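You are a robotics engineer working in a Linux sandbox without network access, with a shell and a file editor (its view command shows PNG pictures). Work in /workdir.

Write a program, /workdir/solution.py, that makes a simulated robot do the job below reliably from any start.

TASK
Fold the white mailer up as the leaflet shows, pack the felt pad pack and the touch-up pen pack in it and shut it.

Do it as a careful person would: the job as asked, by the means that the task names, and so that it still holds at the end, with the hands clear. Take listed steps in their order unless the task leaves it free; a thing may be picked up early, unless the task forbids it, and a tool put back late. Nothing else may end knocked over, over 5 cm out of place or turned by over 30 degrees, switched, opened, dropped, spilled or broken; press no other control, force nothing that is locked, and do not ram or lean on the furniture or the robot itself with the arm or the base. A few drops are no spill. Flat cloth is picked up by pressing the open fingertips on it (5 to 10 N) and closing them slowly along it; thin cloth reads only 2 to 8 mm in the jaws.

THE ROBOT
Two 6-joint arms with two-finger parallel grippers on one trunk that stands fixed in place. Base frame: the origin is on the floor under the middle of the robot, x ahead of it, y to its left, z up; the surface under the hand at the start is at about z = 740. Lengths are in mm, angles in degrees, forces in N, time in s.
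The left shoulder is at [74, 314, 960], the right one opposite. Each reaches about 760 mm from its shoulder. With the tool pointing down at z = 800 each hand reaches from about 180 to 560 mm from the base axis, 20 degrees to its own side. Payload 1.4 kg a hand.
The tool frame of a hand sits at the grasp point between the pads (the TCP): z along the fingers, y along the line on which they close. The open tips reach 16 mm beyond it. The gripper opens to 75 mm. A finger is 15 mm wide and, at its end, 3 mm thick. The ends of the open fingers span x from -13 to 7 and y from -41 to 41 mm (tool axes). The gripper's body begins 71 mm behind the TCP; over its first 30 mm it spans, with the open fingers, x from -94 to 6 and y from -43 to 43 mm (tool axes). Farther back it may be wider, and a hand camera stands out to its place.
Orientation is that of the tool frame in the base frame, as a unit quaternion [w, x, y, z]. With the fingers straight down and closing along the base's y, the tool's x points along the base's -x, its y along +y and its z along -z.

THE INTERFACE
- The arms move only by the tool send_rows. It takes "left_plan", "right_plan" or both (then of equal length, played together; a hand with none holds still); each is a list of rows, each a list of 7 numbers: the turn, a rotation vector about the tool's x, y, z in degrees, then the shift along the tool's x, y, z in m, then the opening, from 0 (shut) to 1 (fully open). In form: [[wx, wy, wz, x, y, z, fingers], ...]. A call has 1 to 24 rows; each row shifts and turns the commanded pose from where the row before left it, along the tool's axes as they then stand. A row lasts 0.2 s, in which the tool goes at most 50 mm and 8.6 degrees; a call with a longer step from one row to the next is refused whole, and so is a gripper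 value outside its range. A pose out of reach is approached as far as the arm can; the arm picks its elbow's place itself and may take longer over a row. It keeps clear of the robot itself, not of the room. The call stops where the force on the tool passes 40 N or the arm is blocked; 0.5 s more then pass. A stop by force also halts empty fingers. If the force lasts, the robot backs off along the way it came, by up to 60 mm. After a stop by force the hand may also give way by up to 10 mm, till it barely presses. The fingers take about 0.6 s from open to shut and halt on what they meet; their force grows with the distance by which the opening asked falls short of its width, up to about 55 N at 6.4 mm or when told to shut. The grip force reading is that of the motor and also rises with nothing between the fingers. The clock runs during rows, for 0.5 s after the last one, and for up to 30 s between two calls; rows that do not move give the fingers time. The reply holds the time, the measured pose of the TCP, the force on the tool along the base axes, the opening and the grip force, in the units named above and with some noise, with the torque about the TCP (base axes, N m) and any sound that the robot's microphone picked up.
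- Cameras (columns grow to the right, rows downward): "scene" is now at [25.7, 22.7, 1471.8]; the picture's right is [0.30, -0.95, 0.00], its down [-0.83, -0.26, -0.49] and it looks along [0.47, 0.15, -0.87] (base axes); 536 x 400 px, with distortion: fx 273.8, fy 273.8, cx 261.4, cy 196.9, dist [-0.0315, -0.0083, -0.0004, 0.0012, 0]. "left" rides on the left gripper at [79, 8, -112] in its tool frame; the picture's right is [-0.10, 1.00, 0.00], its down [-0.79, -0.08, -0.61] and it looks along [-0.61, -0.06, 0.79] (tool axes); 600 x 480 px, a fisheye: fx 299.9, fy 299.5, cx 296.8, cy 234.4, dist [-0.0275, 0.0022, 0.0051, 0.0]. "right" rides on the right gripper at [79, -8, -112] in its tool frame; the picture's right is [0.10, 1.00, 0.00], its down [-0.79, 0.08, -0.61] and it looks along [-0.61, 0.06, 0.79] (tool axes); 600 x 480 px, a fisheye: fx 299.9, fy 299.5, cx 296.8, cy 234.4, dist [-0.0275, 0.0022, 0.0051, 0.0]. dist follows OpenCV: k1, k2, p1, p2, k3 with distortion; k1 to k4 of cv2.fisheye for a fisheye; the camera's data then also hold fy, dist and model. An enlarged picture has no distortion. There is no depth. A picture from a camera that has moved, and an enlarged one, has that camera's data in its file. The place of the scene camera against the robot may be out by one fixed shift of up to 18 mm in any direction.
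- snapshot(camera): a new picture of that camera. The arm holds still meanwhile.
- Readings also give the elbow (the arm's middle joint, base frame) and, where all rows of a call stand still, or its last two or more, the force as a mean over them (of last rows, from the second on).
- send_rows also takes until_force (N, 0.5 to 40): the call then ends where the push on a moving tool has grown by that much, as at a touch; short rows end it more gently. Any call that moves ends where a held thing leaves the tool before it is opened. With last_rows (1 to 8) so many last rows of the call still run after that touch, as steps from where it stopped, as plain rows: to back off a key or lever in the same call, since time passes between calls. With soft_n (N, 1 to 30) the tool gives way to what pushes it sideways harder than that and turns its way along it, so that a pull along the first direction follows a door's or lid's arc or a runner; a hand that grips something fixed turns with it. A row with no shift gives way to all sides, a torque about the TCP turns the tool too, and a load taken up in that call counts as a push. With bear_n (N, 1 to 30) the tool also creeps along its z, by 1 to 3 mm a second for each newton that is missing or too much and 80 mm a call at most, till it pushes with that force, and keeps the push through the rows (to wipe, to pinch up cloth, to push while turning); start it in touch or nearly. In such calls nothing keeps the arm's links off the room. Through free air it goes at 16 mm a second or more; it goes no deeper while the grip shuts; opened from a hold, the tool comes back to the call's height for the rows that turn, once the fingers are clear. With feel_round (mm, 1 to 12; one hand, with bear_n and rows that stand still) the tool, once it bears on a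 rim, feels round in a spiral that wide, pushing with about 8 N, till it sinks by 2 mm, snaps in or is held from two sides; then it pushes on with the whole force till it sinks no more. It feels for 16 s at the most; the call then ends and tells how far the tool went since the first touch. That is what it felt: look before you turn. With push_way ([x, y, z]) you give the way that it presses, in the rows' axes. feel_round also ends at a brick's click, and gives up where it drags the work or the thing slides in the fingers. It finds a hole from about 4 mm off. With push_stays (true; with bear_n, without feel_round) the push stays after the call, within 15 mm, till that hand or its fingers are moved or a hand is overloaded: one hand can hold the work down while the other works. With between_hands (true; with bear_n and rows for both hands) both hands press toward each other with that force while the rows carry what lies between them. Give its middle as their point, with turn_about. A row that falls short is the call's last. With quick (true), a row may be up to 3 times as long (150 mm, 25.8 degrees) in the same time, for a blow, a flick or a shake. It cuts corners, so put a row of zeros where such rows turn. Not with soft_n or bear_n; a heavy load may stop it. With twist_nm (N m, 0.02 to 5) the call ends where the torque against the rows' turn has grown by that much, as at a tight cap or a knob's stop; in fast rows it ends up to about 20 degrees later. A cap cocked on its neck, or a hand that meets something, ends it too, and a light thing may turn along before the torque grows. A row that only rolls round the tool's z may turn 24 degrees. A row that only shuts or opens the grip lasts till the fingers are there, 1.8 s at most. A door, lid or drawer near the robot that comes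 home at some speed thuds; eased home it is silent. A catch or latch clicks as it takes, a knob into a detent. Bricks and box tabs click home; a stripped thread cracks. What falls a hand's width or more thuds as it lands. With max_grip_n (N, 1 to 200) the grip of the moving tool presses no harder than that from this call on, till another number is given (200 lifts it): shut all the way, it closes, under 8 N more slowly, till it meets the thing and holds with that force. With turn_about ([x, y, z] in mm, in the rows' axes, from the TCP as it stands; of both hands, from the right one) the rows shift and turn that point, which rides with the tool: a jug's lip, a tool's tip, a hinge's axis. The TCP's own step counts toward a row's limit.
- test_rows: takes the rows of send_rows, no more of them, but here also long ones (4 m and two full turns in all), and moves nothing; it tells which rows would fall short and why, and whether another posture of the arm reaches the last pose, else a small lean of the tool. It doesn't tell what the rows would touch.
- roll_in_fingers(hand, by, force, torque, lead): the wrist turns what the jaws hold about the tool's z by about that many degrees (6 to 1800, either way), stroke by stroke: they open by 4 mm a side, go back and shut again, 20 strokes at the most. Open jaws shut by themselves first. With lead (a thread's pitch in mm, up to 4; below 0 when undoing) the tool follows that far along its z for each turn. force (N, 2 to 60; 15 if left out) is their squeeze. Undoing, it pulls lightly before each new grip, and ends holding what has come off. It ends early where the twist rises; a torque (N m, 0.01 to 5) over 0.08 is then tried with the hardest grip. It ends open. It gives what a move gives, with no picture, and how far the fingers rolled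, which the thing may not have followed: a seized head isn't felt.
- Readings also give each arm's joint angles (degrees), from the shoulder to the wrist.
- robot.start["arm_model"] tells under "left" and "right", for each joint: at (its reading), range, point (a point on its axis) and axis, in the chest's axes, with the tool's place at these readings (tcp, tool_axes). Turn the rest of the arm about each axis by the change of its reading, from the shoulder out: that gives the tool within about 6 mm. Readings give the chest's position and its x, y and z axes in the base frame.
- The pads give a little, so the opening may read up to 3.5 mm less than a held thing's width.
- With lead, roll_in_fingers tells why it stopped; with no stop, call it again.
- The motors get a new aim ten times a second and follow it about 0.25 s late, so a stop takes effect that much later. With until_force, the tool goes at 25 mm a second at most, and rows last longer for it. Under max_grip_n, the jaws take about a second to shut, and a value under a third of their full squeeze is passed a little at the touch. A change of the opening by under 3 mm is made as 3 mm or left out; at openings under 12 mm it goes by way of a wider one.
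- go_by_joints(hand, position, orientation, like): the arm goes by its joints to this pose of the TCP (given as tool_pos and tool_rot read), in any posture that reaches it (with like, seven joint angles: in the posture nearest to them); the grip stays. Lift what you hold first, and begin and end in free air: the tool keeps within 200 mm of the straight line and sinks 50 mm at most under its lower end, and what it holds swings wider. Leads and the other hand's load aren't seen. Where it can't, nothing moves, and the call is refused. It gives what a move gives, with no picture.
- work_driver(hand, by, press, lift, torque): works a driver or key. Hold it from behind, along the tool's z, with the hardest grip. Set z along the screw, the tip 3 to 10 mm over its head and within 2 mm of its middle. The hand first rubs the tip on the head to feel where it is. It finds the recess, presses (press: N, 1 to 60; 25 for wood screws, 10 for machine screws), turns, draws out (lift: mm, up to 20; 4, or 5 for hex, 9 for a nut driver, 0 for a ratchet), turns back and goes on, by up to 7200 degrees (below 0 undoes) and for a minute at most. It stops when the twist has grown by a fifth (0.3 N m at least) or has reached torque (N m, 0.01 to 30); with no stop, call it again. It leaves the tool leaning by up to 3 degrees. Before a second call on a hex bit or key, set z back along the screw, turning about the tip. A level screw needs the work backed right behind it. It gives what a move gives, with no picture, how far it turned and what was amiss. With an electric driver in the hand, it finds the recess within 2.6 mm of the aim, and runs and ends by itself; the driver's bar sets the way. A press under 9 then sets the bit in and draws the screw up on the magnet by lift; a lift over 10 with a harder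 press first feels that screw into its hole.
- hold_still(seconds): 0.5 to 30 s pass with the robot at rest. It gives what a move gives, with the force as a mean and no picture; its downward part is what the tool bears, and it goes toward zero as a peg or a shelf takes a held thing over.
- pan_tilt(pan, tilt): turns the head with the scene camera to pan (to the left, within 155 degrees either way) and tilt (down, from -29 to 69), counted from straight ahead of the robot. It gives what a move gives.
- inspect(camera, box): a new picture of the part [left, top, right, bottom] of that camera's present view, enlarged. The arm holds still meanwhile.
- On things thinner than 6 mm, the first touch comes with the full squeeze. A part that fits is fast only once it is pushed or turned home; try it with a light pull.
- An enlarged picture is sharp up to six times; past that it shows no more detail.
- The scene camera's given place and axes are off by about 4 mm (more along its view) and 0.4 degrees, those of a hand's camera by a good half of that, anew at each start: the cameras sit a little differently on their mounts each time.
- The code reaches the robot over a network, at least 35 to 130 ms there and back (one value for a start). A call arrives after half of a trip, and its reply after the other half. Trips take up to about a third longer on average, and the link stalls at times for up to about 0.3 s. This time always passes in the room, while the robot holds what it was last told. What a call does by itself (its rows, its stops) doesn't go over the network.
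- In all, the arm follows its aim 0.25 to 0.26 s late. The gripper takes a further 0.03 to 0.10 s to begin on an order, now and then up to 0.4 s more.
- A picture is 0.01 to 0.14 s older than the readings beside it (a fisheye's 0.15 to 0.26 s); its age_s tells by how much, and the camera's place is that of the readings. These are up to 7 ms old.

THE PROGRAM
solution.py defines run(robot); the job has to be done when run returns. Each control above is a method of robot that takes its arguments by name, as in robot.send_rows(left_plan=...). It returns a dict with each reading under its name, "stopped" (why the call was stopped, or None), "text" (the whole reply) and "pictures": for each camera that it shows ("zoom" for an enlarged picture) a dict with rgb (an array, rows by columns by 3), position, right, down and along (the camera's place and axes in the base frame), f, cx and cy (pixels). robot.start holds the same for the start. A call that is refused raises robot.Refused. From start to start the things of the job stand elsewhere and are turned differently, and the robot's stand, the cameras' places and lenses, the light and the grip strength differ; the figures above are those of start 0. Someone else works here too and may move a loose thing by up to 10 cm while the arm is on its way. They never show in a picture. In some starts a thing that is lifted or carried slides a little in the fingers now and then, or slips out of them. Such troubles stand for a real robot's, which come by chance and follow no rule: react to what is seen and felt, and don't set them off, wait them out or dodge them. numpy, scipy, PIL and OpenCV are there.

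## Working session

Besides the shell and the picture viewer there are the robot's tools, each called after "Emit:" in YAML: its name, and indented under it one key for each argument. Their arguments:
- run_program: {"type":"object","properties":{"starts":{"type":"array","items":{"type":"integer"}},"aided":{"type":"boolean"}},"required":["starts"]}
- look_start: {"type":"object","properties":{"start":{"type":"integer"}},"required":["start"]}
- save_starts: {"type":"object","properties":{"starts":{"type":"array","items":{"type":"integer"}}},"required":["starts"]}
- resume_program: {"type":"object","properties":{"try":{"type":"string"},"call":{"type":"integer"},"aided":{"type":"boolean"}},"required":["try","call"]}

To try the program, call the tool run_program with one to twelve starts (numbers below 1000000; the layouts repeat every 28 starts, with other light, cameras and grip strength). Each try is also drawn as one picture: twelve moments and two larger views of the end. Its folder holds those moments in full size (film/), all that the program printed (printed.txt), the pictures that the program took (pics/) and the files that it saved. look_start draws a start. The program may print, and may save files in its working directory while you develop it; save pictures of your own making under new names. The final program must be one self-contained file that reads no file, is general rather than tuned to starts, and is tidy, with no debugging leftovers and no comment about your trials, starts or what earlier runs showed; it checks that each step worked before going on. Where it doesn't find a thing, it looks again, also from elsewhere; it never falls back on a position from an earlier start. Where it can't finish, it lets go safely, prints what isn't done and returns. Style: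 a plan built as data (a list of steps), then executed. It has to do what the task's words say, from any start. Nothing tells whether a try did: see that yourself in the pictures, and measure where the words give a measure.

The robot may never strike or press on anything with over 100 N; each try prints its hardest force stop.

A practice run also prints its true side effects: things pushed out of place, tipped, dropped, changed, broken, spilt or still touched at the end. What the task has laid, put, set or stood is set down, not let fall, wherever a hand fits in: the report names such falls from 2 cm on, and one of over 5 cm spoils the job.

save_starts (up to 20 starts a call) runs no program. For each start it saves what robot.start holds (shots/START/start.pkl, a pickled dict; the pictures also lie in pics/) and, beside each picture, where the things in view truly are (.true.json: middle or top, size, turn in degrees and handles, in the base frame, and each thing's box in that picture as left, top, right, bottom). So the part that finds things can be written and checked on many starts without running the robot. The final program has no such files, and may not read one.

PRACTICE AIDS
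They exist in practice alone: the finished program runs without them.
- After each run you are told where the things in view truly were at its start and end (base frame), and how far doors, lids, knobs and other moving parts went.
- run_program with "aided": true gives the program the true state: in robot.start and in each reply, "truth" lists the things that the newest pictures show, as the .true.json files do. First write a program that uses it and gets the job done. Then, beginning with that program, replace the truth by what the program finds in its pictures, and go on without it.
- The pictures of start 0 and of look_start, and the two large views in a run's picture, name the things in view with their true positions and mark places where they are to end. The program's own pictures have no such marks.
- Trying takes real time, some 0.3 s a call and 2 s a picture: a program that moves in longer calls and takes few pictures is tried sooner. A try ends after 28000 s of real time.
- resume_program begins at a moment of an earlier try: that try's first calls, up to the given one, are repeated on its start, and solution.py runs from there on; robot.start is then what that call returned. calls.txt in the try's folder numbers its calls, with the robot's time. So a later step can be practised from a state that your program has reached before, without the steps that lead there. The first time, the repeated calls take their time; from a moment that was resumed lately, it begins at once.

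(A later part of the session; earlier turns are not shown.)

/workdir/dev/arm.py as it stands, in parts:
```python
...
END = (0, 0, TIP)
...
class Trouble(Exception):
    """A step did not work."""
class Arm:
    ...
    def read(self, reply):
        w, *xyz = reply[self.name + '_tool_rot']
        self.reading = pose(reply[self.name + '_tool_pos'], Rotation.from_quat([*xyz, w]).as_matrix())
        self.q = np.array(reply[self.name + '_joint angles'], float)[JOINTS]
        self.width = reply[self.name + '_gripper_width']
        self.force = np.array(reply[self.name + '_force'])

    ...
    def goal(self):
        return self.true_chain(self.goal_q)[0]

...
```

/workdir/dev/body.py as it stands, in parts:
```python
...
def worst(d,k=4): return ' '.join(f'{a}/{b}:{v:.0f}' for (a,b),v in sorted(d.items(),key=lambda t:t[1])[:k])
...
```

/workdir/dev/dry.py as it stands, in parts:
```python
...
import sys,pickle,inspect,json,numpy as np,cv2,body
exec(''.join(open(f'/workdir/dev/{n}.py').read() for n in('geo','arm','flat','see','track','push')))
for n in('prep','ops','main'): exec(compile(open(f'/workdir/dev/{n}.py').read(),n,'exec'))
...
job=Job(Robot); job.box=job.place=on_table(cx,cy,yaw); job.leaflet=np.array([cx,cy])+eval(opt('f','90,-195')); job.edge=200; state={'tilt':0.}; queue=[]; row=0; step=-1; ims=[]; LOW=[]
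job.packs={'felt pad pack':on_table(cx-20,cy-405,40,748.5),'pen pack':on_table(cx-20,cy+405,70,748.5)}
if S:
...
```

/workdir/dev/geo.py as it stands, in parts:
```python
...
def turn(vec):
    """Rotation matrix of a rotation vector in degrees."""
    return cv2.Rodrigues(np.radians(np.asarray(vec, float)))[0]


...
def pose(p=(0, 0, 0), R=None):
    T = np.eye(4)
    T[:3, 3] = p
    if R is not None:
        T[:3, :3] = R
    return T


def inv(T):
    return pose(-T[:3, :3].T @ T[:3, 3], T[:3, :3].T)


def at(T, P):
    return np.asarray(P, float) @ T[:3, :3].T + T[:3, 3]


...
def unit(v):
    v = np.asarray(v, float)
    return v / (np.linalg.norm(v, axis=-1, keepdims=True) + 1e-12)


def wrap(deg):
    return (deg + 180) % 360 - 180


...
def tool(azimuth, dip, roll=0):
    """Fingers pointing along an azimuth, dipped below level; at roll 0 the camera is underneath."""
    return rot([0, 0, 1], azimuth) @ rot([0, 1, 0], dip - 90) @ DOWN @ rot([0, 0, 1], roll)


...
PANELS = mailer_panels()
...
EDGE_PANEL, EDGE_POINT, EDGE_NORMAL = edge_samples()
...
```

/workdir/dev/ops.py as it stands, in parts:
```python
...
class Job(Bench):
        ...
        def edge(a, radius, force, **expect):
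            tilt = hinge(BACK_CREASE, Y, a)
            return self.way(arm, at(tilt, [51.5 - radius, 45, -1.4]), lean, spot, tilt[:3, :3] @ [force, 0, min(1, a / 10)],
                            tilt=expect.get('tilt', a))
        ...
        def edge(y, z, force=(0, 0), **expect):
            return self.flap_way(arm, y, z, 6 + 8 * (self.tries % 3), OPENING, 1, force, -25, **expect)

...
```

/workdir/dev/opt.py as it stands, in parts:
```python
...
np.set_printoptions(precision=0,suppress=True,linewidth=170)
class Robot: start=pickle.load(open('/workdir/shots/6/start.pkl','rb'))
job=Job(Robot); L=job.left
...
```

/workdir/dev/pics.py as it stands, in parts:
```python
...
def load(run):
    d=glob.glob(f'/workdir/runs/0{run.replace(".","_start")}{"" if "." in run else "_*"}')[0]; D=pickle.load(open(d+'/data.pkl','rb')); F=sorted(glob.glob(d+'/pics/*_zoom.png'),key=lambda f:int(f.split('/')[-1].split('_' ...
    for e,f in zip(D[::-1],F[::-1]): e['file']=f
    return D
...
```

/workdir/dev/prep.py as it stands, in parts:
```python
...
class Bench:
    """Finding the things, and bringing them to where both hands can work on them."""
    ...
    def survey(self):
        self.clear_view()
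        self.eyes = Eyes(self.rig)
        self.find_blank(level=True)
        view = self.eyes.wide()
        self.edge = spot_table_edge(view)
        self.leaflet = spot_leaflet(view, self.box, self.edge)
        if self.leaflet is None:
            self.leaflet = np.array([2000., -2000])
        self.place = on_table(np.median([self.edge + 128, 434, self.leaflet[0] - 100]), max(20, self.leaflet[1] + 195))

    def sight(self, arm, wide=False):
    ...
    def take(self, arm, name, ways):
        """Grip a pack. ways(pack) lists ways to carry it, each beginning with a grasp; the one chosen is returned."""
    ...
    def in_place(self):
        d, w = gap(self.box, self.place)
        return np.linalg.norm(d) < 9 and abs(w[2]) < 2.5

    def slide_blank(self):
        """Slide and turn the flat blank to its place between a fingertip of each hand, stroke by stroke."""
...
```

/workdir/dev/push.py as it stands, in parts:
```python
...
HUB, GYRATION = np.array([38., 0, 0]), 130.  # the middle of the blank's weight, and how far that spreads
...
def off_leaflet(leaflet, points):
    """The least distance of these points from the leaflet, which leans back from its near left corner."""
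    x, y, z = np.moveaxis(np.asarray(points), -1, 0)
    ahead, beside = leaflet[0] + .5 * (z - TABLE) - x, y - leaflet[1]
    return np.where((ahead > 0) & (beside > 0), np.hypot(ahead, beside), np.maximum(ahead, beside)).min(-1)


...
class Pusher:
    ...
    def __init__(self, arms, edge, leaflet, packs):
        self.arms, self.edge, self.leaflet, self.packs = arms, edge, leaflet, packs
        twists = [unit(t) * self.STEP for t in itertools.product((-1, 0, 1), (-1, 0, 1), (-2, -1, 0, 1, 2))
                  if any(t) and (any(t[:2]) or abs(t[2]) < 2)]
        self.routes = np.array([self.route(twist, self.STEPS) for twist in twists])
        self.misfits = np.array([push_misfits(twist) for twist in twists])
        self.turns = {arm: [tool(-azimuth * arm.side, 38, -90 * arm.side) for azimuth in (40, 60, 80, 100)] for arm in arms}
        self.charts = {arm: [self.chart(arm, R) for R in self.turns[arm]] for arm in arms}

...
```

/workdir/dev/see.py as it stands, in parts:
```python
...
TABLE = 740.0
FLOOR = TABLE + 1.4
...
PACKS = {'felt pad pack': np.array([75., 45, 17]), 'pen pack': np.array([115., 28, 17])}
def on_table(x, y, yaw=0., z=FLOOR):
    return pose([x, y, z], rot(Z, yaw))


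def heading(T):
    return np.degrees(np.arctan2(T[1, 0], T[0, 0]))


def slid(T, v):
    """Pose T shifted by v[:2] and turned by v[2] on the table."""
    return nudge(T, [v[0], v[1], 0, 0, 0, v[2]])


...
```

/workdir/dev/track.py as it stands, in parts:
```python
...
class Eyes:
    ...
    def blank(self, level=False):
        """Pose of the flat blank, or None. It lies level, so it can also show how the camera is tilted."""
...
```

```bash
cd /workdir/dev; for f in 60,-200 75,-165; do (python dry.py 5 27 420 20 0 l:25 f:$f o:leaflet b:1 2>&1 | grep -B1 'leaflet\|TROUBLE' | cut -c1-100 | grep -v '^--' | head -30 > /tmp/g$f.txt) & done; wait; head -30 /tmp/g[67]*.txt
```

```text
==> /tmp/g60,-200.txt <==
15 fold_ear ('right', 'back') row 1203
   o234 rows 1222-1234: Rcarriage-/leaflet:-18@1229 
   o236 rows 1235-1258: Rcarriage-/leaflet:-8@1235 
   o239 rows 1259-1270: Rcarriage-/leaflet:-6@1270 
   o241 rows 1271-1272: Rcarriage-/leaflet:-6@1271 
   o241 rows 1273-1282: Rcarriage-/leaflet:-1@1273 

==> /tmp/g75,-165.txt <==
11 spread_wing ('right',) row 797
   o217 rows 859-868: Rm5/leaflet:19@863 
15 fold_ear ('right', 'back') row 1203
   o234 rows 1222-1234: Rcarriage-/leaflet:-5@1229 
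   o236 rows 1235-1258: Rcarriage-/leaflet:11@1255 
   o239 rows 1259-1270: Rcarriage-/leaflet:12@1259 
   o241 rows 1271-1272: Rcarriage-/leaflet:18@1271 
```

```bash
cd /workdir/runs; for s in 0 1 2 3 4 5 6 7 8 9 10 11 12 13; do f=$(grep -l 'edge [0-9]' 0[89]*_start$s/log.txt | tail -1); echo "$s $(grep -m1 'blank' $f) $(grep -m1 'edge [0-9]' $f | cut -c1-38) strokes $(grep -c stroke $f) stops $(grep -c 'passed its limit' $f)"; done; sed -n 1,60p ../dev/geo.py | grep -n 'def \|^[A-Z_]* =' | head -40; grep -n 'EDGE_POINT' ../dev/geo.py ../dev/flat.py | head -4
```

```text
0   blank [430.1 108.4] 20.0   edge 310.0 leaflet [ 643. -119.] pla strokes 3 stops 0
1   blank [536.1  90.3] -128.2   edge 298.0 leaflet [ 628. -191.] pla strokes 31 stops 0
2   blank [458.9 115.5] -117.2   edge 244.0 leaflet [ 589. -134.] pla strokes 9 stops 0
3   blank [492.7 -22.7] -0.1   edge 260.0 leaflet [ 547. -257.] pla strokes 23 stops 0
4   blank [324.9   6.1] 113.6   edge 198.0 leaflet [ 532. -170.] pla strokes 15 stops 0
5   blank [441.9  62.9] 111.8   edge 302.0 leaflet [ 586. -191.] pla strokes 6 stops 0
6   blank [450.6 -29.1] 6.4   edge 302.0 leaflet [ 640.  -148.4] p strokes 1 stops 0
7   blank [500.5  92.8] -147.5   edge 310.0 leaflet [ 658. -113.] pla strokes 9 stops 0
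8   blank [369.  -83.2] 20.2   edge 260.0 leaflet [ 542.4 -209. ] p strokes 2 stops 0
9   blank [407.1  13.6] 123.9   edge 260.0 leaflet [ 598. -134.] pla strokes 6 stops 0
10   blank [417.2 124.5] -112.6   edge 198.0 leaflet [ 544. -107.] pla strokes 18 stops 6
11   blank [437.3  23. ] 26.0   edge 242.0 leaflet [ 595. -116.] pla strokes 2 stops 0
12   blank [402.4  39.2] -20.0   edge 246.0 leaflet [ 487. -182.] pla strokes 43 stops 0
13   blank [462.3  65.2] 11.1   edge 268.0 leaflet [601. -77.] place strokes 1 stops 0
12:HANDS = ('left', 'right')
14:DOWN = np.diag([-1., 1., -1.])
18:def rot(axis, deg):
23:def turn(vec):
28:def turn_of(R):
32:def pose(p=(0, 0, 0), R=None):
40:def inv(T):
44:def at(T, P):
48:def hinge(point, axis, deg):
53:def unit(v):
58:def wrap(deg):
../dev/geo.py:161:EDGE_PANEL, EDGE_POINT, EDGE_NORMAL = edge_samples()
../dev/flat.py:8:    P, x = EDGE_POINT + [0, 0, CARD / 2], np.zeros(len(spread))
```

```bash
cd /workdir/dev; cat > psim.py <<'E'
"""psim.py first last [x:code]: the pusher against a quasi-static model of the blank"""
import sys,pickle,time,numpy as np,cv2
opt=lambda k,d:([v[2:] for v in sys.argv[1:] if v[:2]==k+':']+[d])[0]
src=''.join(open(f'/workdir/dev/{n}.py').read() for n in('geo','arm','flat','see','track','push','prep'))
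for r in [v[2:] for v in sys.argv if v[:2]=='r:']:
    a,b=r.split('=>'); assert a in src,a; src=src.replace(a,b)
exec(src)
np.set_printoptions(precision=0,suppress=True,linewidth=170)
LAY=[(430,108,20,310,643,-119),(536,90,-128,298,628,-191),(459,115,-117,244,589,-134),(493,-23,0,260,547,-257),(325,6,114,198,532,-170),(442,63,112,302,586,-191),(451,-29,6,302,640,-148),
(500,93,-148,310,658,-113),(369,-83,20,260,542,-209),(407,14,124,260,598,-134),(417,124,-113,198,544,-107),(437,23,26,242,595,-116),(402,39,-20,246,487,-182),(462,65,11,268,601,-77)]
m=np.zeros((700,700),'u1')
for p in PANELS.values(): cv2.fillPoly(m,[((p[3]+300)[:,::-1]*16).round().astype('i4')],1,shift=4)
m=cv2.morphologyEx(m,cv2.MORPH_CLOSE,np.ones((5,5)))
SD=cv2.GaussianBlur(cv2.distanceTransform(1-m,2,5)-cv2.distanceTransform(m,2,5),(0,0),1); GX,GY=np.gradient(SD)
MU=float(opt('m',.25)); V=opt('v',0)
def simulate(B,paths,rng):
    P={a:np.array([at(T,END) for T in p])+[*rng.normal(0,1.5,2),0] for a,p in paths.items()}
    for a in P: P[a][1:]-=unit(P[a][-1]-P[a][-2]+1e-9)*1.5
    off=[a for a in P if SD[tuple(np.clip(at(inv(B),P[a][0])[:2]+300,0,699).astype(int))]<2]
    for k in range(1,len(next(iter(P.values())))):
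        for t in np.arange(6):
            C=[]
            for a in P:
                if a in off: continue
                p=at(inv(B),P[a][k-1]+(P[a][k]-P[a][k-1])*t/6); v=B[:3,:3].T@(P[a][k]-P[a][k-1])/6; i=tuple(np.clip(p[:2]+300,0,699).round().astype(int))
                n=-unit(np.array([GX[i],GY[i],1e-9])); d=SD[i]-4
                if d<-9: return B
                if d<3:
                    c=p+n*SD[i]-HUB; tt=np.cross(Z,n); J=[np.array([f[0],f[1],np.cross(c,f)[2]/GYRATION]) for f in(n,tt)]; C.append((J,v@n-d*(1 if d>0 else .5),v@tt,[0,0]))
            w=np.zeros(3)
            for _ in range(25 if C else 0):
                for J,vn,vt,l in C:
                    new=np.clip(l[0]+(vn-J[0]@w)/(J[0]@J[0]),0,30); w+=J[0]*(new-l[0]); l[0]=new
                    new=np.clip(l[1]+(vt-J[1]@w)/(J[1]@J[1]),-MU*l[0],MU*l[0]); w+=J[1]*(new-l[1]); l[1]=new
            B=B@pose(HUB)@on_table(*w[:2],np.degrees(w[2]/GYRATION),0)@pose(-HUB)
    return B
class Robot: start=pickle.load(open('/workdir/shots/6/start.pkl','rb'))
a=[int(v) for v in sys.argv[1:] if ':' not in v]; out=[]
for case in range(a[0],a[1]):
    rng=np.random.default_rng(case); x,y,yaw,edge,lx,ly=LAY[case%14]
    job=Bench(Robot); job.edge,job.leaflet=edge,np.array([lx,ly],float); job.true=on_table(x,y,yaw)
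    while case>=14:
        job.true=on_table(edge+rng.uniform(110,245),rng.uniform(-85,125),rng.uniform(-180,180))
        if off_leaflet(job.leaflet,at(job.true,EDGE_POINT))>25 and at(job.true,EDGE_POINT)[:,0].min()>edge-75: break
    job.choose_place(); px,py=job.place[:2,3]; E=at(job.true,EDGE_POINT)[:,1]
    job.packs={'felt pad pack':on_table(px-20,-min(max(405-py,-E.min()+65),485),40,748),'pen pack':on_table(px-20,min(max(py+405,E.max()+65),485),70,748)}
    n=[0]; worst=[99]
    def find(): job.box=slid(job.true,[*rng.normal(0,.5,2),0])
    def shove(paths):
        n[0]+=1; job.true=simulate(job.true,paths,rng); worst[0]=min(worst[0],off_leaflet(job.leaflet,at(job.true,EDGE_POINT)))
        if V: print('  ',[at(inv(job.box)@p[1],END)[:2] for p in paths.values()],len(paths[job.left])-2,'->',job.true[:2,3],round(heading(job.true)))
    job.find_blank,job.shove=find,shove; job.travel=job.move=lambda *a,**k:0; job.sight=lambda a:True; t=time.time(); ok=''
    if V: print(job.true[:2,3],round(heading(job.true)),'place',job.place[:2,3],'edge',edge,'leaflet',job.leaflet)
    try: job.slide_blank()
    except Trouble as e: ok='FAIL'+str(e)[11:14]
    out.append(n[0]); print(f'{case}:{n[0]}{ok}'+(f'(leaf {worst[0]:.0f})' if worst[0]<10 else ''),end=' ',flush=True)
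print('| mean %.1f'%np.mean(out))
E
python - <<'E'
import re
s=open('/workdir/dev/prep.py').read()
s=s.replace("""        self.place = on_table(np.median([self.edge + 128, 434, self.leaflet[0] - 100]), max(20, self.leaflet[1] + 195))
""","""        self.choose_place()

    def choose_place(self):
        \"\"\"The work place: on the table, within reach of both hands, and clear of the leaflet.\"\"\"
        self.place = on_table(np.median([self.edge + 128, 434, self.leaflet[0] - 100]), max(20, self.leaflet[1] + 168))
""")
open('/workdir/dev/prep.py','w').write(s)
s=open('/workdir/dev/push.py').read()
s=s.replace("tool(-azimuth * arm.side, 38, -90 * arm.side)","tool(-azimuth * arm.side, 33, -90 * arm.side)")
open('/workdir/dev/push.py','w').write(s)
E
export OMP_NUM_THREADS=1 OPENBLAS_NUM_THREADS=1; (time python psim.py 0 14 > /tmp/a.txt) 2>&1 | grep real & python psim.py 0 14 'r:[[0, 0, -.5], [0, 0, .5]]=>[[0, 0, -.2], [0, 0, .2]]' > /tmp/b.txt; wait; cat /tmp/a.txt /tmp/b.txt
```

```text
real	0m28.637s
0:1 1:8 2:4 3:7 4:5 5:3 6:1 7:3 8:2 9:3 10:5 11:1 12:5 13:3 | mean 3.6
0:1 1:7 2:5 3:4 4:3 5:3 6:1 7:4 8:1 9:3 10:6 11:1 12:3 13:2 | mean 3.1
```

```bash
cd /workdir/runs; for s in 1 3; do f=$(grep -l 'edge [0-9]' 0[89]*_start$s/log.txt | tail -1); echo $f; awk '/== slide/,/calibrate the arms there|== 5 /' $f | grep 'blank \[\|stroke' | sed 's/@[^|]*|//; s/w0//g; s/  */ /g' | paste - - | cut -c1-120 | head -17; done; cd ../dev; python psim.py 3 4 v:1 m:0.05;  python psim.py 12 13 v:1 m:0.05
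```

```text
083_start1/log.txt
 blank [536.1 90.3] -128.2	 88 stroke 16 of 16: l[201 8 3] r[149 201 -1]
 blank [538.4 78.6] -119.7	 118 stroke 20 of 20: l[ 173 -152 0] r[188 145 0]
 blank [533.3 58.5] -100.9	 136 stroke 10 of 10: l[131 -82 1] r[186 107 0]
 blank [538.9 64.4] -97.9	 152 stroke 8 of 8: l[134 -91 1] r[204 95 0]
 blank [547.1 72.7] -92.9	 169 stroke 9 of 9: l[-73 -13 -1] r[ 95 -231 -2]
 blank [537.2 42.7] -90.2	 180 stroke 3 of 3: l[ -95 -139 -1] r[249 33 -1]
 blank [539.7 57.6] -90.6	 197 stroke 9 of 9: l[-72 -12 0] r[ 96 -233 -2]
 blank [530.7 27.7] -87.8	 210 stroke 5 of 5: l[-109 -140 -1] r[233 31 -1]
 blank [531.4 58.7] -88.2	 226 stroke 8 of 8: l[-76 -6 0] r[ 92 -228 -2]
 blank [526.8 33.5] -86.9	 238 stroke 4 of 4: l[-100 -140 -1] r[243 32 -1]
 blank [527.7 55.1] -85.8	 254 stroke 8 of 8: l[-75 -9 0] r[ 92 -228 -2]
 blank [518.2 25. ] -83.7	 268 stroke 6 of 6: l[-117 -139 0] r[226 33 -2]
 blank [518.5 63.5] -82.2	 288 stroke 12 of 12: l[ 17 -174 4] r[198 58 1]
 blank [524.4 71.9] -72.5	 305 stroke 9 of 9: l[ 0 -180 3] r[213 24 1]
 blank [528.7 78. ] -66.4	 319 stroke 6 of 6: l[ -16 -184 3] r[224 -16 1]
 blank [531. 82.4] -60.6	 336 stroke 9 of 9: l[ 34 -175 3] r[207 -37 1]
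 blank [536.4 83.4] -54.4	 352 stroke 8 of 8: l[ -51 -140 1] r[ 43 -228 -2]
083_start3/log.txt
 blank [492.7 -22.7] -0.1	 59 stroke 8 of 8: l[-101 118 0] r[ 39 -180 1]
 blank [503.4 -21.5] 5.4	 72 stroke 5 of 5: l[-93 129 0] r[ 1 -186 1]
 blank [514.3 -18.4] 11.0	 82 stroke 2 of 2: l[-84 134 0] r[ -36 -191 0]
 blank [518.1 -18.5] 13.1	 108 stroke 13 of 13: l[ 20 224 -1] r[-179 -65 0]
 blank [511.6 -25.8] 17.8	 129 stroke 13 of 13: l[ 47 226 -1] r[-177 -44 0]
 blank [503.7 -22. ] 18.0	 149 stroke 12 of 12: l[ 54 221 0] r[-168 -51 -1]
 blank [499.3 -19.1] 17.9	 169 stroke 12 of 12: l[ 58 219 -1] r[-164 -58 -1]
 blank [494.6 -15.6] 17.6	 188 stroke 11 of 11: l[ 61 214 0] r[-160 -62 0]
 blank [490.5 -11.6] 17.0	 206 stroke 10 of 10: l[ 61 209 0] r[-155 -69 -1]
 blank [486.7 -8.1] 16.4	 224 stroke 10 of 10: l[ 62 207 1] r[-153 -75 -1]
 blank [484.3 -6. ] 16.1	 241 stroke 9 of 9: l[ 63 204 1] r[-148 -80 -1]
 blank [483. -4.8] 15.8	 258 stroke 9 of 9: l[ 62 203 0] r[-147 -81 0]
 blank [480.7 -2.9] 15.4	 275 stroke 9 of 9: l[ 62 202 -1] r[-146 -85 0]
 blank [479.4 -1.8] 15.2	 292 stroke 9 of 9: l[ 64 199 1] r[-145 -87 -1]
 blank [478.5 -1. ] 15.0	 309 stroke 9 of 9: l[ 64 198 0] r[-144 -87 -1]
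 blank [476.1 0.8] 14.8	 324 stroke 7 of 7: l[ 69 209 1] r[-129 -83 -1]
 blank [468.7 14.3] 11.5	 339 stroke 7 of 7: l[ 68 210 0] r[-127 -84 -1]
[493. -23.] 0 place [434.  20.] edge 260 leaflet [ 547. -257.]
   [array([-114.,   30.]), array([ -77., -140.])] 3 -> [496.  -2.] -7
   [array([-77., 139.]), array([-115.,   72.])] 4 -> [495. -15.] -3
   [array([-52., 185.]), array([  30., -218.])] 4 -> [497.  14.] -3
   [array([-77., 142.]), array([-114.,  -30.])] 4 -> [499. -13.] 6
   [array([-77., 141.]), array([ -51., -185.])] 1 -> [501. -18.] 9
   [array([ 53., 185.]), array([ -77., -141.])] 10 -> [480.  -3.] 11
   [array([ 54., 185.]), array([ -77., -141.])] 7 -> [467.  12.] 10
   [array([ 54., 185.]), array([ -77., -137.])] 5 -> [451.  46.] 3
   [array([169., 135.]), array([ -53., -185.])] 5 -> [453.  36.] -3
   [array([-77., 138.]), array([228., -82.])] 4 -> [451.  37.] 9
   [array([228.,  81.]), array([ -77., -137.])] 4 -> [450.  32.] -2
   [array([-77., 138.]), array([228., -82.])] 4 -> [449.  37.] 9
   [array([228.,  81.]), array([-114.,   30.])] 5 -> [448.  26.] -1
   [array([ 53., 185.]), array([ -77., -140.])] 2 -> [440.  25.] 3
   [array([ 53., 185.]), array([ -77., -138.])] 1 -> [437.  32.] 2
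   [array([169., 135.]), array([ -53., -185.])] 2 -> [437.  27.] -1
3:16 | mean 16.0
[402.  39.] -20 place [387.  20.] edge 246 leaflet [ 487. -182.]
   [array([-25., 216.]), array([-115.,   72.])] 4 -> [393.  11.] -13
   [array([-52., 185.]), array([  77., -141.])] 2 -> [397.  24.] -13
   [array([ 141., -129.]), array([  30., -215.])] 3 -> [405.  39.] -8
   [array([-77., 137.]), array([ -54., -185.])] 3 -> [402.  15.] 0
   [array([ 53., 185.]), array([ -77., -138.])] 2 -> [393.  22.] 1
12:5 | mean 5.0
```

```bash
cd /workdir/dev; export OMP_NUM_THREADS=1 OPENBLAS_NUM_THREADS=1; C='r:[[0, 0, -.5], [0, 0, .5]]=>'; (python psim.py 0 34 m:.05 > /tmp/a.txt; python psim.py 0 34 m:.05 "$C[[0, 0, -.1], [0, 0, .1]]" >/tmp/c.txt) & python psim.py 0 34 m:.05 "$C[[0, 0, -.2], [0, 0, .2]]" > /tmp/b.txt;  python psim.py 0 34 m:.05 "$C[[0, 0, -.1], [0, 0, .1]]" 'r:misfits < .25=>misfits < .35' > /tmp/d.txt; wait; cat /tmp/[abcd].txt
```

```text
0:2 1:12 2:4 3:16 4:8 5:3 6:1 7:7 8:2 9:3 10:18(leaf -27) 11:1 12:5 13:9 14:6(leaf 9) 15:8 16:5 17:5 18:4 19:4 20:3 21:5 22:10 23:2 24:2 25:4 26:9 27:3 28:5 29:1 30:3 31:18 32:5 33:24FAILdoe(leaf 6) | mean 6.4
0:2 1:12 2:5 3:6 4:24FAILdoe 5:3 6:1 7:4 8:5 9:3 10:7 11:1 12:6 13:2 14:4 15:5 16:6 17:4 18:6 19:8 20:9 21:5 22:10 23:2 24:4 25:4 26:6 27:3 28:5 29:1 30:3 31:9 32:3 33:11 | mean 5.6
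0:2 1:4 2:5 3:9 4:24FAILdoe 5:3 6:1 7:4 8:3 9:3 10:13 11:1 12:9(leaf 9) 13:2 14:4 15:4 16:6 17:9 18:4 19:5 20:3 21:5 22:5 23:2 24:3 25:4 26:5 27:3 28:5 29:1 30:3 31:10 32:3 33:6 | mean 5.1
0:2 1:12 2:5 3:10 4:24FAILdoe 5:3 6:1 7:4 8:4 9:3 10:16(leaf -9) 11:1 12:7(leaf 9) 13:2 14:4 15:5 16:6 17:5 18:4 19:8 20:3 21:5 22:7(leaf 7) 23:2 24:3 25:4 26:5 27:3 28:5 29:1 30:3 31:9 32:3 33:15 | mean 5.7
```

```bash
cd /workdir/dev; export OMP_NUM_THREADS=1 OPENBLAS_NUM_THREADS=1; sed -i 's/\[\[0, 0, -.5\], \[0, 0, .5\]\]/[[0, 0, -.1], [0, 0, .1]]/' push.py; sed -i "s/print('  ',\[at(inv(job.box)@p\[1\],END)\[:2\] for p in paths.values()\]/print('  ',*[at(inv(job.box)@p[1],END)[:2] for p in paths.values()]/" psim.py; python psim.py 4 5 m:.05 v:1 | head -14; python psim.py 10 11 m:.05 v:1;  python psim.py 12 13 m:.05 v:1
```

```text
[325.   6.] 114 place [432.  20.] edge 198 leaflet [ 532. -170.]
   [ 169. -136.] [-111.  -72.] 4 -> [316.  31.] 122
   [  50. -185.] [-112.   72.] 2 -> [316.  24.] 116
   [ 169. -135.] [ -51. -185.] 1 -> [316.  30.] 119
   [  50. -185.] [-112.   72.] 1 -> [316.  25.] 116
   [ 169. -135.] [ -51. -185.] 1 -> [315.  27.] 118
   [ 169. -136.] [-113.  -72.] 2 -> [310.  38.] 122
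   [  50. -185.] [-112.   72.] 2 -> [311.  29.] 116
   [ 169. -136.] [ -51. -185.] 3 -> [307.  41.] 124
   [  50. -185.] [-112.   72.] 6 -> [306.  12.] 107
   [ 169. -136.] [ -51. -185.] 7 -> [300.  43.] 127
   [  49. -185.] [-113.   30.] 15 -> [292. -24.] 85
   [  77. -143.] [-110.  -30.] 20 -> [294. 132.] 94
   [  77. -143.] [ -53. -185.] 12 -> [291. 187.] 128
[417. 124.] -113 place [434.  61.] edge 198 leaflet [ 544. -107.]
   [ -77. -142.] [262.  35.] 15 -> [464. 234.] -111
   [-114.  -72.] [228. -83.] 11 -> [474. 195.] -80
   [ -50. -185.] [ 141. -129.] 13 -> [512. 166.] -44
   [-77. 143.] [-115.   30.] 17 -> [478. 118.] -24
   [-77. 140.] [  53. -185.] 3 -> [460. 109.] -24
   [-77. 140.] [ -54. -185.] 8 -> [457.  58.] -2
   [-52. 185.] [  30. -218.] 15 -> [466. 175.] -3
   [ 30. 218.] [-115.   30.] 15 -> [461.  64.] 5
   [ 53. 185.] [ -77. -138.] 2 -> [451.  77.] 5
   [ 53. 185.] [ -25. -218.] 2 -> [443.  77.] 9
   [228.  81.] [ -77. -139.] 3 -> [442.  84.] -1
   [ 141. -129.] [  30. -218.] 1 -> [442.  88.] -1
   [ 30. 218.] [-115.   30.] 4 -> [441.  61.] 1
10:13 | mean 13.0
[402.  39.] -20 place [387.  20.] edge 246 leaflet [ 487. -182.]
   [-77. 142.] [-115.   30.] 3 -> [409.  19.] -16
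   [-77. 138.] [ -53. -185.] 5 -> [409. -12.] -2
   [-53. 185.] [  30. -218.] 18 -> [419. 131.] -3
   [ 30. 218.] [ -54. -185.] 15 -> [415.  21.] 5
   [ 53. 185.] [ -77. -138.] 2 -> [405.  31.] 5
   [169. 135.] [ -53. -185.] 2 -> [406.  24.] 0
   [ 141. -129.] [  30. -218.] 1 -> [406.  28.] 0
   [ 30. 218.] [141. 129.] 6 -> [408. -16.] 0
   [ 53. 185.] [ -77. -138.] 6 -> [388.  20.] 0
12:9(leaf 9) | mean 9.0Exception ignored on flushing sys.stdout:
BrokenPipeError: [Errno 32] Broken pipe
```

```bash
cd /workdir/dev; cp push.py ../old/push_ctx15.py; cat > push.py <<'E'


# ---------------------------------------------------------------- pushing the flat blank about
HAND = np.array([(x, y, z) for y in (-1, 1) for x, y, z in ((0, 41 * y, 16), (-30, 62 * y, -56), (-94, 50 * y, -60),
                                                            (105, 22 * y, -112), (-44, 30 * y, -195))])
# The middle of the blank's weight, and how far that spreads. Places in the table's plane are complex numbers.
HUB, GYRATION = 38., 130.
OUTLINE = EDGE_POINT[::6] @ [1, 1j, 0] - HUB
# Places on the cut edges with room for a fingertip, and the way in which it pushes there.
RIMS, PUSHES = np.array([(x - HUB + side * y * 1j, u + side * v * 1j) for side in (1, -1) for x, y, u, v in (
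    (47.5, 185, -1, 0), (-47.5, 185, 1, 0), (30, 213, 0, -1), (-25, 213, 0, -1), (-77, 136.6, 0, -1),
    (77, 136.6, 0, -1), (-109.4, 72, 1, 0), (-109.4, 30, 1, 0), (169, 130.3, 0, -1), (193, 106, -.94, -.33),
    (144, 124, .55, -.83), (228, 77, 0, -1), (259.8, 35, -1, 0))]).T
GRID = np.stack(np.broadcast_arrays(*np.ogrid[0:900:5, -600:600:5], TABLE), -1)


def tips_at(point, R, spot=END):
    return pose(point - R @ spot, R)


def raised(T, height):
    return pose([0, 0, height]) @ T


def off_leaflet(leaflet, points):
    """The least distance of these points from the leaflet, which leans back from its near left corner."""
    x, y, z = np.moveaxis(np.asarray(points), -1, 0)
    ahead, beside = leaflet[0] + .5 * (z - TABLE) - x, y - leaflet[1]
    return np.where((ahead > 0) & (beside > 0), np.hypot(ahead, beside), np.maximum(ahead, beside)).min(-1)


def cells(places):
    """The indices of these places in GRID."""
    return np.clip(places.real / 5 + .5, 0, 179).astype(int), np.clip(places.imag / 5 + 120.5, 0, 239).astype(int)


def in_plane(blank):
    """Where the blank's hub is, and its turn."""
    return at(blank, HUB * X) @ [1, 1j, 0], blank[:3, 0] @ [1, 1j, 0]


def two_finger_moves():
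    """For two places on the edge, the slides and turns that pushes there bring about without any friction."""
    twists = unit(np.c_[PUSHES.real, PUSHES.imag, (RIMS.conj() * PUSHES).imag / GYRATION])
    for i, j in itertools.permutations(range(len(RIMS)), 2):
        line = (RIMS[j] - RIMS[i]) / abs(RIMS[j] - RIMS[i])
        jammed = min((line / PUSHES[i]).real, -(line / PUSHES[j]).real) > .65 or twists[i] @ twists[j] < -.8
        for share in () if jammed else (.08, .25, .42, .58, .75, .92):
            yield (i, j), unit(share * twists[i] + (1 - share) * twists[j])


class Pusher:
    """Plans strokes in which a flat-lying fingertip of each hand pushes the blank by its edges."""
    STEP, STEPS = 8., 18

    def __init__(self, arms, edge, leaflet, packs):
        self.arms, self.edge, self.leaflet = arms, edge, leaflet
        self.pairs, twists = map(np.array, zip(*two_finger_moves()))
        self.turns = np.exp(1j * np.outer(twists[:, 2] * self.STEP / GYRATION, np.arange(self.STEPS + 1)))
        slides = (twists @ [self.STEP, self.STEP * 1j, 0])[:, None] * (self.turns[:, 1:] + self.turns[:, :-1]) / 2
        self.hubs = np.c_[np.zeros(len(slides)), slides.cumsum(1)]
        self.used = np.zeros((len(RIMS),) * 2)
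        self.tools = {arm: np.array([tool(-azimuth * arm.side, 33, -90 * arm.side) for azimuth in (40, 60, 80, 100)])
                      for arm in arms}
        self.charts = {arm: np.array([self.chart(arm, R) for R in self.tools[arm]]) for arm in arms}
        packs = [(np.abs(at(inv(T), GRID)[..., :2]) - PACKS[name][:2] / 2).max(-1) for name, T in packs.items()]
        self.free = np.min([off_leaflet(leaflet, GRID[..., None, :]), *packs, GRID[..., 0] - 110], axis=0)

    def chart(self, arm, R):
        """Where on the table the fingertip can lie in this orientation."""
        hand = GRID[..., None, :] + (HAND - END) @ R.T
        x, y, _ = np.moveaxis(GRID + R @ [-44, 0, -182] - arm.points[0], -1, 0)
        reach, swing = np.hypot(x, y), arm.side * wrap(np.degrees(np.arctan2(R[1, 2], R[0, 2]) - np.arctan2(y, x)))
        return ((reach > 250) & (reach < np.interp(swing, [-120, -60, -20], [455, 530, 555])) & (swing > -120)
                & (swing < 25) & (GRID[..., 0] > self.edge + 8) & (hand[..., 0].min(-1) > 168)
                & (off_leaflet(self.leaflet, hand) > 20))

    def room(self, hubs, turns):
        """How far the blank in these poses is from the leaflet, the packs, the robot and the table's edge."""
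        outlines = np.asarray(hubs)[..., None] + np.multiply.outer(turns, OUTLINE)
        return np.minimum(self.free[cells(outlines)].min(-1), np.real(hubs) - self.edge - 60)

    def follow(self, arm, hubs, turns, rims):
        """For each route of the blank: the hand's best orientation, its fingertip's places, and which it can take.
        The first place is where the fingertip is set down."""
        ways, tools = turns * PUSHES[rims, None], self.tools[arm]
        slant = ways / np.exp(1j * np.arctan2(tools[:, 1, 2], tools[:, 0, 2]))[:, None, None]
        tips = hubs + turns * RIMS[rims, None] - ways * (6 * np.abs(slant.imag) + .5 * slant.real)
        tips = np.concatenate([(tips - 12 * ways)[..., :1], tips], -1)
        free = self.charts[arm][(np.arange(len(tools))[:, None, None], *cells(tips))]
        free[..., 1:] &= slant.real > -.2
        best = free.cumprod(-1).sum(-1).argmax(0), np.arange(len(rims))
        return tools[best[0]], tips[best], free[best]

    def strokes(self, hub, turn_, enough):
        """The moves that can be made from this pose: their pairs of places, the blank's poses along them,
        how many steps each can have, and each hand's orientation and places."""
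        left, right = (self.follow(arm, hub, np.array([[turn_]]), np.arange(len(RIMS)))[2].all(1) for arm in self.arms)
        open_ = left[self.pairs[:, 0]] & right[self.pairs[:, 1]]
        pairs, hubs, turns = self.pairs[open_], hub + turn_ * self.hubs[open_], turn_ * self.turns[open_]
        hands = left, right = [self.follow(arm, hubs, turns, rims) for arm, rims in zip(self.arms, pairs.T)]
        free = left[2] & right[2] & (left[1].imag > right[1].imag + 50)
        free[:, 1:] &= self.room(hubs, turns) > enough
        return pairs, hubs, turns, free.cumprod(1).sum(1) - 2, hands

    def plan(self, blank, goal):
        """Each hand's poses for the first of the fewest strokes that lead the blank to the goal.
        Places at which the fingers have pushed before count as dearer, so a stroke that fails is not repeated."""
        start, (goal_hub, goal_turn) = in_plane(blank), in_plane(goal)
        enough = min(25, self.room(*start) - 3, self.room(goal_hub, goal_turn) - 3)
        queue, seen, best, count = [(0, 0, 0, start, None)], set(), (np.inf, None), itertools.count(1)
        for _ in range(400):
            if not queue or best[0] <= 6:
                break
            _, _, cost, here, first = heapq.heappop(queue)
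            pairs, hubs, turns, steps, hands = self.strokes(*here, enough)
            moves, lengths = np.nonzero(np.arange(self.STEPS) < steps[:, None])
            hubs, turns = hubs[moves, lengths + 1] - goal_hub, turns[moves, lengths + 1]
            offs = np.c_[hubs.real, hubs.imag, np.angle(turns / goal_turn) * GYRATION]
            rests = np.linalg.norm(offs * [1, 1, 1.3], axis=1)
            costs = cost + 1 + lengths / 30 + (0 if first else .6 * self.used[tuple(pairs[moves].T)])
            order = np.argsort(costs + rests / 40)
            for k in order[np.sort(np.unique((offs[order] / 14).round() @ [1, 1e3, 1e6], return_index=True)[1])]:
                cell, stroke = tuple((offs[k] / 14).round()), first or (pairs[moves[k]], hands, moves[k], lengths[k] + 3)
                if rests[k] < best[0] > 6:
                    best = rests[k], stroke
                if cell not in seen:
                    seen.add(cell)
                    heapq.heappush(queue, (costs[k] + rests[k] / 40, next(count), costs[k], (hubs[k] + goal_hub, turns[k]), stroke))
        if best[1] is None:
            raise Trouble('the mailer lies out of reach')
        pair, hands, move, length = best[1]
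        self.used[tuple(pair)] += 1
        return {arm: [tips_at([tip.real, tip.imag, FLOOR + 1], tools[move]) for tip in tips[move, :length]]
                for arm, (tools, tips, _) in zip(self.arms, hands)}
E
python - <<'E'
s=open('/workdir/dev/prep.py').read()
s=s.replace("return np.linalg.norm(d) < 9 and abs(w[2]) < 2.5","return abs(d[0]) < 10 and -14 < d[1] < 9 and abs(w[2]) < 3")
open('/workdir/dev/prep.py','w').write(s)
s=open('/workdir/dev/psim.py').read()
s=s.replace("-HUB;","-HUB*X;").replace("pose(HUB)","pose(HUB*X)").replace("pose(-HUB)","pose(-HUB*X)")
open('/workdir/dev/psim.py','w').write(s)
E
export OMP_NUM_THREADS=1 OPENBLAS_NUM_THREADS=1; (time timeout 500 python psim.py 0 34 m:.05 > /tmp/a.txt) 2>&1 | grep 'real\|Error' & timeout 500 python psim.py 0 34 m:.3 > /tmp/b.txt; wait; cat /tmp/[ab].txt
```

```text
real	1m17.874s
0:2 1:4 2:5 3:3 4:10FAILlie 5:3 6:1 7:5 8:3 9:3 10:7 11:1 12:3 13:2 14:4 15:2 16:5 17:4 18:4 19:5 20:3 21:6 22:6 23:2 24:3 25:4 26:4 27:3 28:6 29:1 30:4 31:4 32:3 33:8 | mean 3.9
0:2 1:4 2:4 3:3 4:24FAILdoe(leaf 7) 5:3 6:1 7:5 8:3 9:3 10:6 11:1 12:3 13:2 14:4 15:2 16:7 17:4 18:4 19:4 20:3 21:6 22:7 23:2 24:3 25:4 26:4 27:3 28:7 29:1 30:3 31:3 32:3 33:8 | mean 4.3
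```

```bash
cd /workdir/dev; export OMP_NUM_THREADS=1 OPENBLAS_NUM_THREADS=1; python psim.py 4 5 m:.05 v:1 'r:        pair, hands, move, length = best[1]=>        pair, hands, move, length = best[1]; print("rest",round(best[0]),_,len(queue),end="")' | head -14;  f=$(grep -l 'edge [0-9]' ../runs/0[89]*_start4/log.txt | tail -1); awk '/== slide/,/calibrate the arms there|== 5 /' $f | grep 'blank \[\|stroke' | sed 's/@[^|]*|//; s/w0//g; s/  */ /g' | paste - - | cut -c1-120 | head -17
```

```text
[325.   6.] 114 place [432.  20.] edge 198 leaflet [ 532. -170.]
rest 364 16 0   [  51. -185.] [-111.   72.] 1 -> [323.   4.] 110
rest 309 172 0   [ 141. -129.] [ -51. -185.] 5 -> [316.  27.] 124
rest 371 27 0   [ 196. -107.] [  53. -185.] 4 -> [320.  -0.] 120
rest 382 9 0   [  50. -185.] [-112.   30.] 1 -> [319.  -4.] 116
rest 387 9 0   [ 141. -129.] [-115.  -72.] 1 -> [318.  -3.] 117
rest 375 14 0   [  50. -185.] [-112.   30.] 1 -> [316.  -3.] 113
rest 375 13 0   [  30. -219.] [ -51. -185.] 3 -> [312.  10.] 121
rest 398 2 0   [228. -82.] [  53. -185.] 1 -> [310.   3.] 121
rest 392 5 0   [ 194. -106.] [  53. -185.] 1 -> [311.  -6.] 119
rest 400 3 0   [ 169. -135.] [-115.  -72.] 1 -> [310.  -2.] 120
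4:10FAILlie | mean 10.0
 blank [324.8 6.2] 113.6	 72 stroke 21 of 21: l[-137 -229 -2] r[-81 34 2]
 blank [324. 26.3] 97.3	 94 stroke 14 of 14: l[ -66 -231 -1] r[-92 35 2]
 blank [333.8 36.2] 89.4	 113 stroke 11 of 11: l[ -34 -226 -2] r[-97 36 2]
 blank [353.2 31.4] 67.4	 140 stroke 19 of 19: l[ 246 -174 0] r[-8 62 1]
 blank [395.5 103.2] 45.0	 169 stroke 21 of 21: l[185 -99 0] r[-89 22 -1]
 blank [419.9 108.5] 38.8	 196 stroke 19 of 19: l[173 -70 0] r[-176 -57 -1]
 blank [425.8 97.8] 34.1	 221 stroke 17 of 17: l[177 -42 0] r[-89 60 -2]
 blank [446.9 93.9] 26.1	 248 stroke 15 of 15: l[164 -7 0] r[-116 59 -1]
 blank [449. 75.3] 19.8	 267 stroke 11 of 11: l[169 30 1] r[-118 63 -1]
 blank [450. 62.9] 15.3	 283 stroke 8 of 8: l[216 -7 1] r[-141 -112 -1]
 blank [446. 52.1] 5.7	 297 stroke 6 of 6: l[162 94 -1] r[ -89 -207 -1]
 blank [452.1 40.7] -0.9	 309 stroke 3 of 3: l[ 24 186 -1] r[ -76 -151 -1]
 blank [438.5 38.7] 4.9	 322 stroke 4 of 4: l[168 109 -1] r[-116 66 -1]
 blank [440. 29.2] -0.0	 335 stroke 3 of 3: l[ 27 185 -1] r[ -37 -198 -1]
 blank [433.1 22.3] 6.9	 351 stroke 3 of 3: l[234 59 -2] r[ -89 -131 0]
 blank [433.3 22.9] 1.5	
```

```bash
cd /workdir/dev; export OMP_NUM_THREADS=1 OPENBLAS_NUM_THREADS=1; sed -i 's/GRID\[..., 0\] - 110\]/GRID[..., 0] - 65]/' push.py; (timeout 560 python psim.py 34 100 m:.05 > /tmp/a.txt) & (python psim.py 4 5 m:.05 v:1;  timeout 500 python psim.py 100 160 m:.2) > /tmp/b.txt; wait; cat /tmp/[ab].txt
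```

```text
34:5 35:4 36:1 37:2 38:6 39:3 40:6 41:3 42:5 43:5 44:2 45:4 46:5 47:4 48:2 49:7 50:4 51:3 52:2 53:5 54:10 55:2 56:4 57:3 58:4 59:4 60:2 61:4 62:3 63:5 64:8 65:2 66:4 67:6 68:4 69:4 70:3 71:4 72:1 73:4 74:4 75:6 76:5 77:6 78:1 79:3 80:6 81:3 82:6 83:3 84:5 85:1 86:3 87:4 88:5 89:4 90:2 91:3 92:4 93:4 94:3 95:4 96:3 97:5 98:7 99:2 | mean 4.0
[325.   6.] 114 place [432.  20.] edge 198 leaflet [ 532. -170.]
   [  51. -185.] [-111.   30.] 10 -> [310. -34.] 84
   [  53. -185.] [-112.   30.] 15 -> [324.  81.] 68
   [228.  81.] [-113.  -72.] 18 -> [361.  54.] 17
   [169. 134.] [-115.  -72.] 11 -> [421.  13.] 2
   [-115.   30.] [ -25. -218.] 2 -> [431.  18.] 1
4:5 | mean 5.0
100:2 101:5 102:3 103:7 104:5 105:4 106:4 107:4 108:2 109:4 110:8 111:3 112:7 113:5 114:4 115:3 116:6 117:8 118:2 119:5 120:3 121:5 122:2 123:3 124:6 125:4 126:6 127:4 128:3 129:3 130:3 131:3 132:5 133:4 134:5 135:4 136:2 137:6 138:4 139:3 140:6 141:9 142:5 143:2 144:2 145:6 146:3 147:3 148:4 149:4 150:4 151:2 152:5 153:5 154:6 155:1 156:2 157:2 158:2 159:2 | mean 4.1
```

```bash
cd /workdir/runs; for r in 093_start13 093_start10 093_start12 092_start7 092_start8 092_start9 092_start2; do echo $r; awk '/== lift the (right|left) flap/{p=1} /== roll/{p=0} p' $r/log.txt | grep '==\|touch\|edge\|lift tips' | sed 's/ | .*//; s/@.*//; s/tips \(\[[^]]*\]\) \[[^]]*\]/\1/; s/== lift the //; s/ flap try//; s/ (.*call.*//; s/^ *[0-9]* //; s/  */ /g; s/\[ /[/g' | paste - - - - | cut -c1-215; done
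```

```text
093_start13
right 0	touch [-31.5 -133.1 8.3] F[1. -5. 2.]: 	edge [-31. -131.8 22.1] F[0. -6. -1.]: ri=4 ro=2 rt=5	lift [-34.5 -90.9 64.4] F[-0. -2. 0.]: 
right 1	touch [-32.9 -135.3 19.3] F[0. -7. 0.]: rfe=96	edge [-31.7 -134.1 31.8] F[-1. -6. -0.]: ri=5 rt=7	lift [-35.8 -95.9 72.5] F[-1. -1. -0.]: 
right 2	touch [-33.7 -139.5 27.4] F[-2. -6. 3.]: 	edge [-32.5 -137.7 40.1] F[-2. -6. -0.]: ri=4	lift [-38. -102.6 79.4] F[0. -0. 0.]: rt=2
right 3	touch [-31.9 -132.9 7.9] F[-2. -7. 2.]: 	edge [-31. -131.7 20.5] F[-0. -5. -0.]: rt=7 	lift [-34.3 -99.1 60.8] F[-0. -4. 1.]: ri=13 ro=8 rt=45
left 0	touch [-26.6 209.7 -2.7] F[-2. 6. 9.]: 	edge [-26. 207.1 8.8] F[1. 7. -0.]: li=3 lo=3 lt=3	lift [-36.7 166.4 50.5] F[1. 1. -2.]: li=14 lo=11 lt=47
093_start10
right 0	touch [-31.9 -133.9 6.7] F[-2. -8. 5.]: rbe=95	edge [-30.9 -133. 18.6] F[1. -6. -1.]: ri=3 ro=2 rt=3	lift [-32.5 -100.3 60.1] F[-1. -5. 4.]: ri=15 rt=51
left 0	touch [-34.7 208.1 -3. ] F[-0. 6. 4.]: rfe=89	edge [-33.8 206.9 9.5] F[-2. 7. 0.]: li=4 lo=3 lt=4	lift [-35.2 167.7 53. ] F[1. 1. -1.]: li=14 lo=5 lt=53
093_start12
right 0	touch [-29.4 -136.6 5.7] F[-1. -7. 6.]: 	edge [-27.4 -134.7 19.2] F[-0. -6. -0.]: ri=3 ro=3 rt=3	lift [-32.1 -95.2 61.4] F[0. -2. 1.]: ri=14 ro=6 rt=52
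left 0	touch [-27.5 208.1 -1.9] F[3. 7. 3.]: 	edge [-26.8 207. 10.4] F[-0. 6. -1.]: li=3 lo=3 lt=4	lift [-29.4 168.4 54.5] F[0. 2. 1.]: li=13 lo=7 lt=52
092_start7
right 0	touch [-26.7 -133. 6.7] F[-2. -9. 3.]: 	edge [-25.5 -132.8 19. ] F[-2. -6. 1.]: ri=3 ro=2 rt=4	lift [-27.5 -98.5 61.3] F[-1. -4. 4.]: ri=18 rt=50
right 1	touch [-30.6 -120.2 22.4] F[-1. -2. 2.]: ri=7 rt=25	edge [-26.8 -113.4 39.5] F[-1. -1. -1.]: ri=8 ro=6 rt=30	lift [-34.2 -95.8 69.5] F[-0. -2. -1.]: ri=13 ro=14 rt=42
left 0	touch [-30.4 208. -2.3] F[-1. 7. 6.]: 	edge [-29.5 207.5 9.1] F[1. 5. -0.]: li=3 lo=3 lt=3	lift [-33.7 165.8 52.4] F[1. 2. 0.]: li=17 lo=10 lt=47
092_start8
right 0	touch [-28.1 -133.1 6.2] F[-1. -9. 3.]: 	edge [-26.9 -132.4 19. ] F[0. -6. -1.]: ri=3 ro=2 rt=4	lift [-28.1 -98.8 60.7] F[0. -4. 3.]: ri=15 rt=52
left 0	touch [-27.4 210.3 -2.7] F[-2. 7. 8.]: 	edge [-26.8 207. 8.9] F[2. 6. -2.]: li=3 lo=3 lt=3	lift [-29.4 169.3 52.4] F[2. 2. 1.]: li=14 lo=5 lt=52
092_start9
right 0	touch [-31. -133.4 6.8] F[-2. -8. 1.]: 	edge [-30.1 -132.3 20.5] F[-1. -6. -1.]: ri=4 ro=2 rt=4	lift [-34.6 -88.1 63.9] F[-1. -1. 1.]: rt=7
right 1	touch [-33.5 -134.4 17.3] F[0. -7. 1.]: 	edge [-31. -131.6 31.1] F[-0. -5. 0.]: ri=5 rt=15 	lift [-36.1 -98.4 70.9] F[-1. -3. 0.]: ri=13 ro=22 rt=27
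left 0	touch [-23.7 212.9 -3.6] F[-2. 9. 11.]: 	edge [-22.7 207. 6. ] F[0. 8. -1.]: lo=3 lt=2 	lift [-34.9 166.3 47.4] F[2. 2. -0.]: li=17 lo=13 lt=42
092_start2
right 0	touch [-28.1 -133.7 4.3] F[-0. -7. 9.]: 	edge [-27.1 -132.7 15.5] F[0. -7. 0.]: ri=2 ro=3 rt=2	lift [-32.7 -93.3 58.5] F[-0. -3. 0.]: ri=18 ro=8 rt=47
left 0	touch [-25.9 217.8 -3.3] F[-1. 8. 11.]: 	edge [-24.4 207.3 7.2] F[1. 6. -1.]: li=2 lo=3 lt=2	lift [-29.4 171.4 50.2] F[-0. 2. 0.]: li=15 lo=4 lt=49
```

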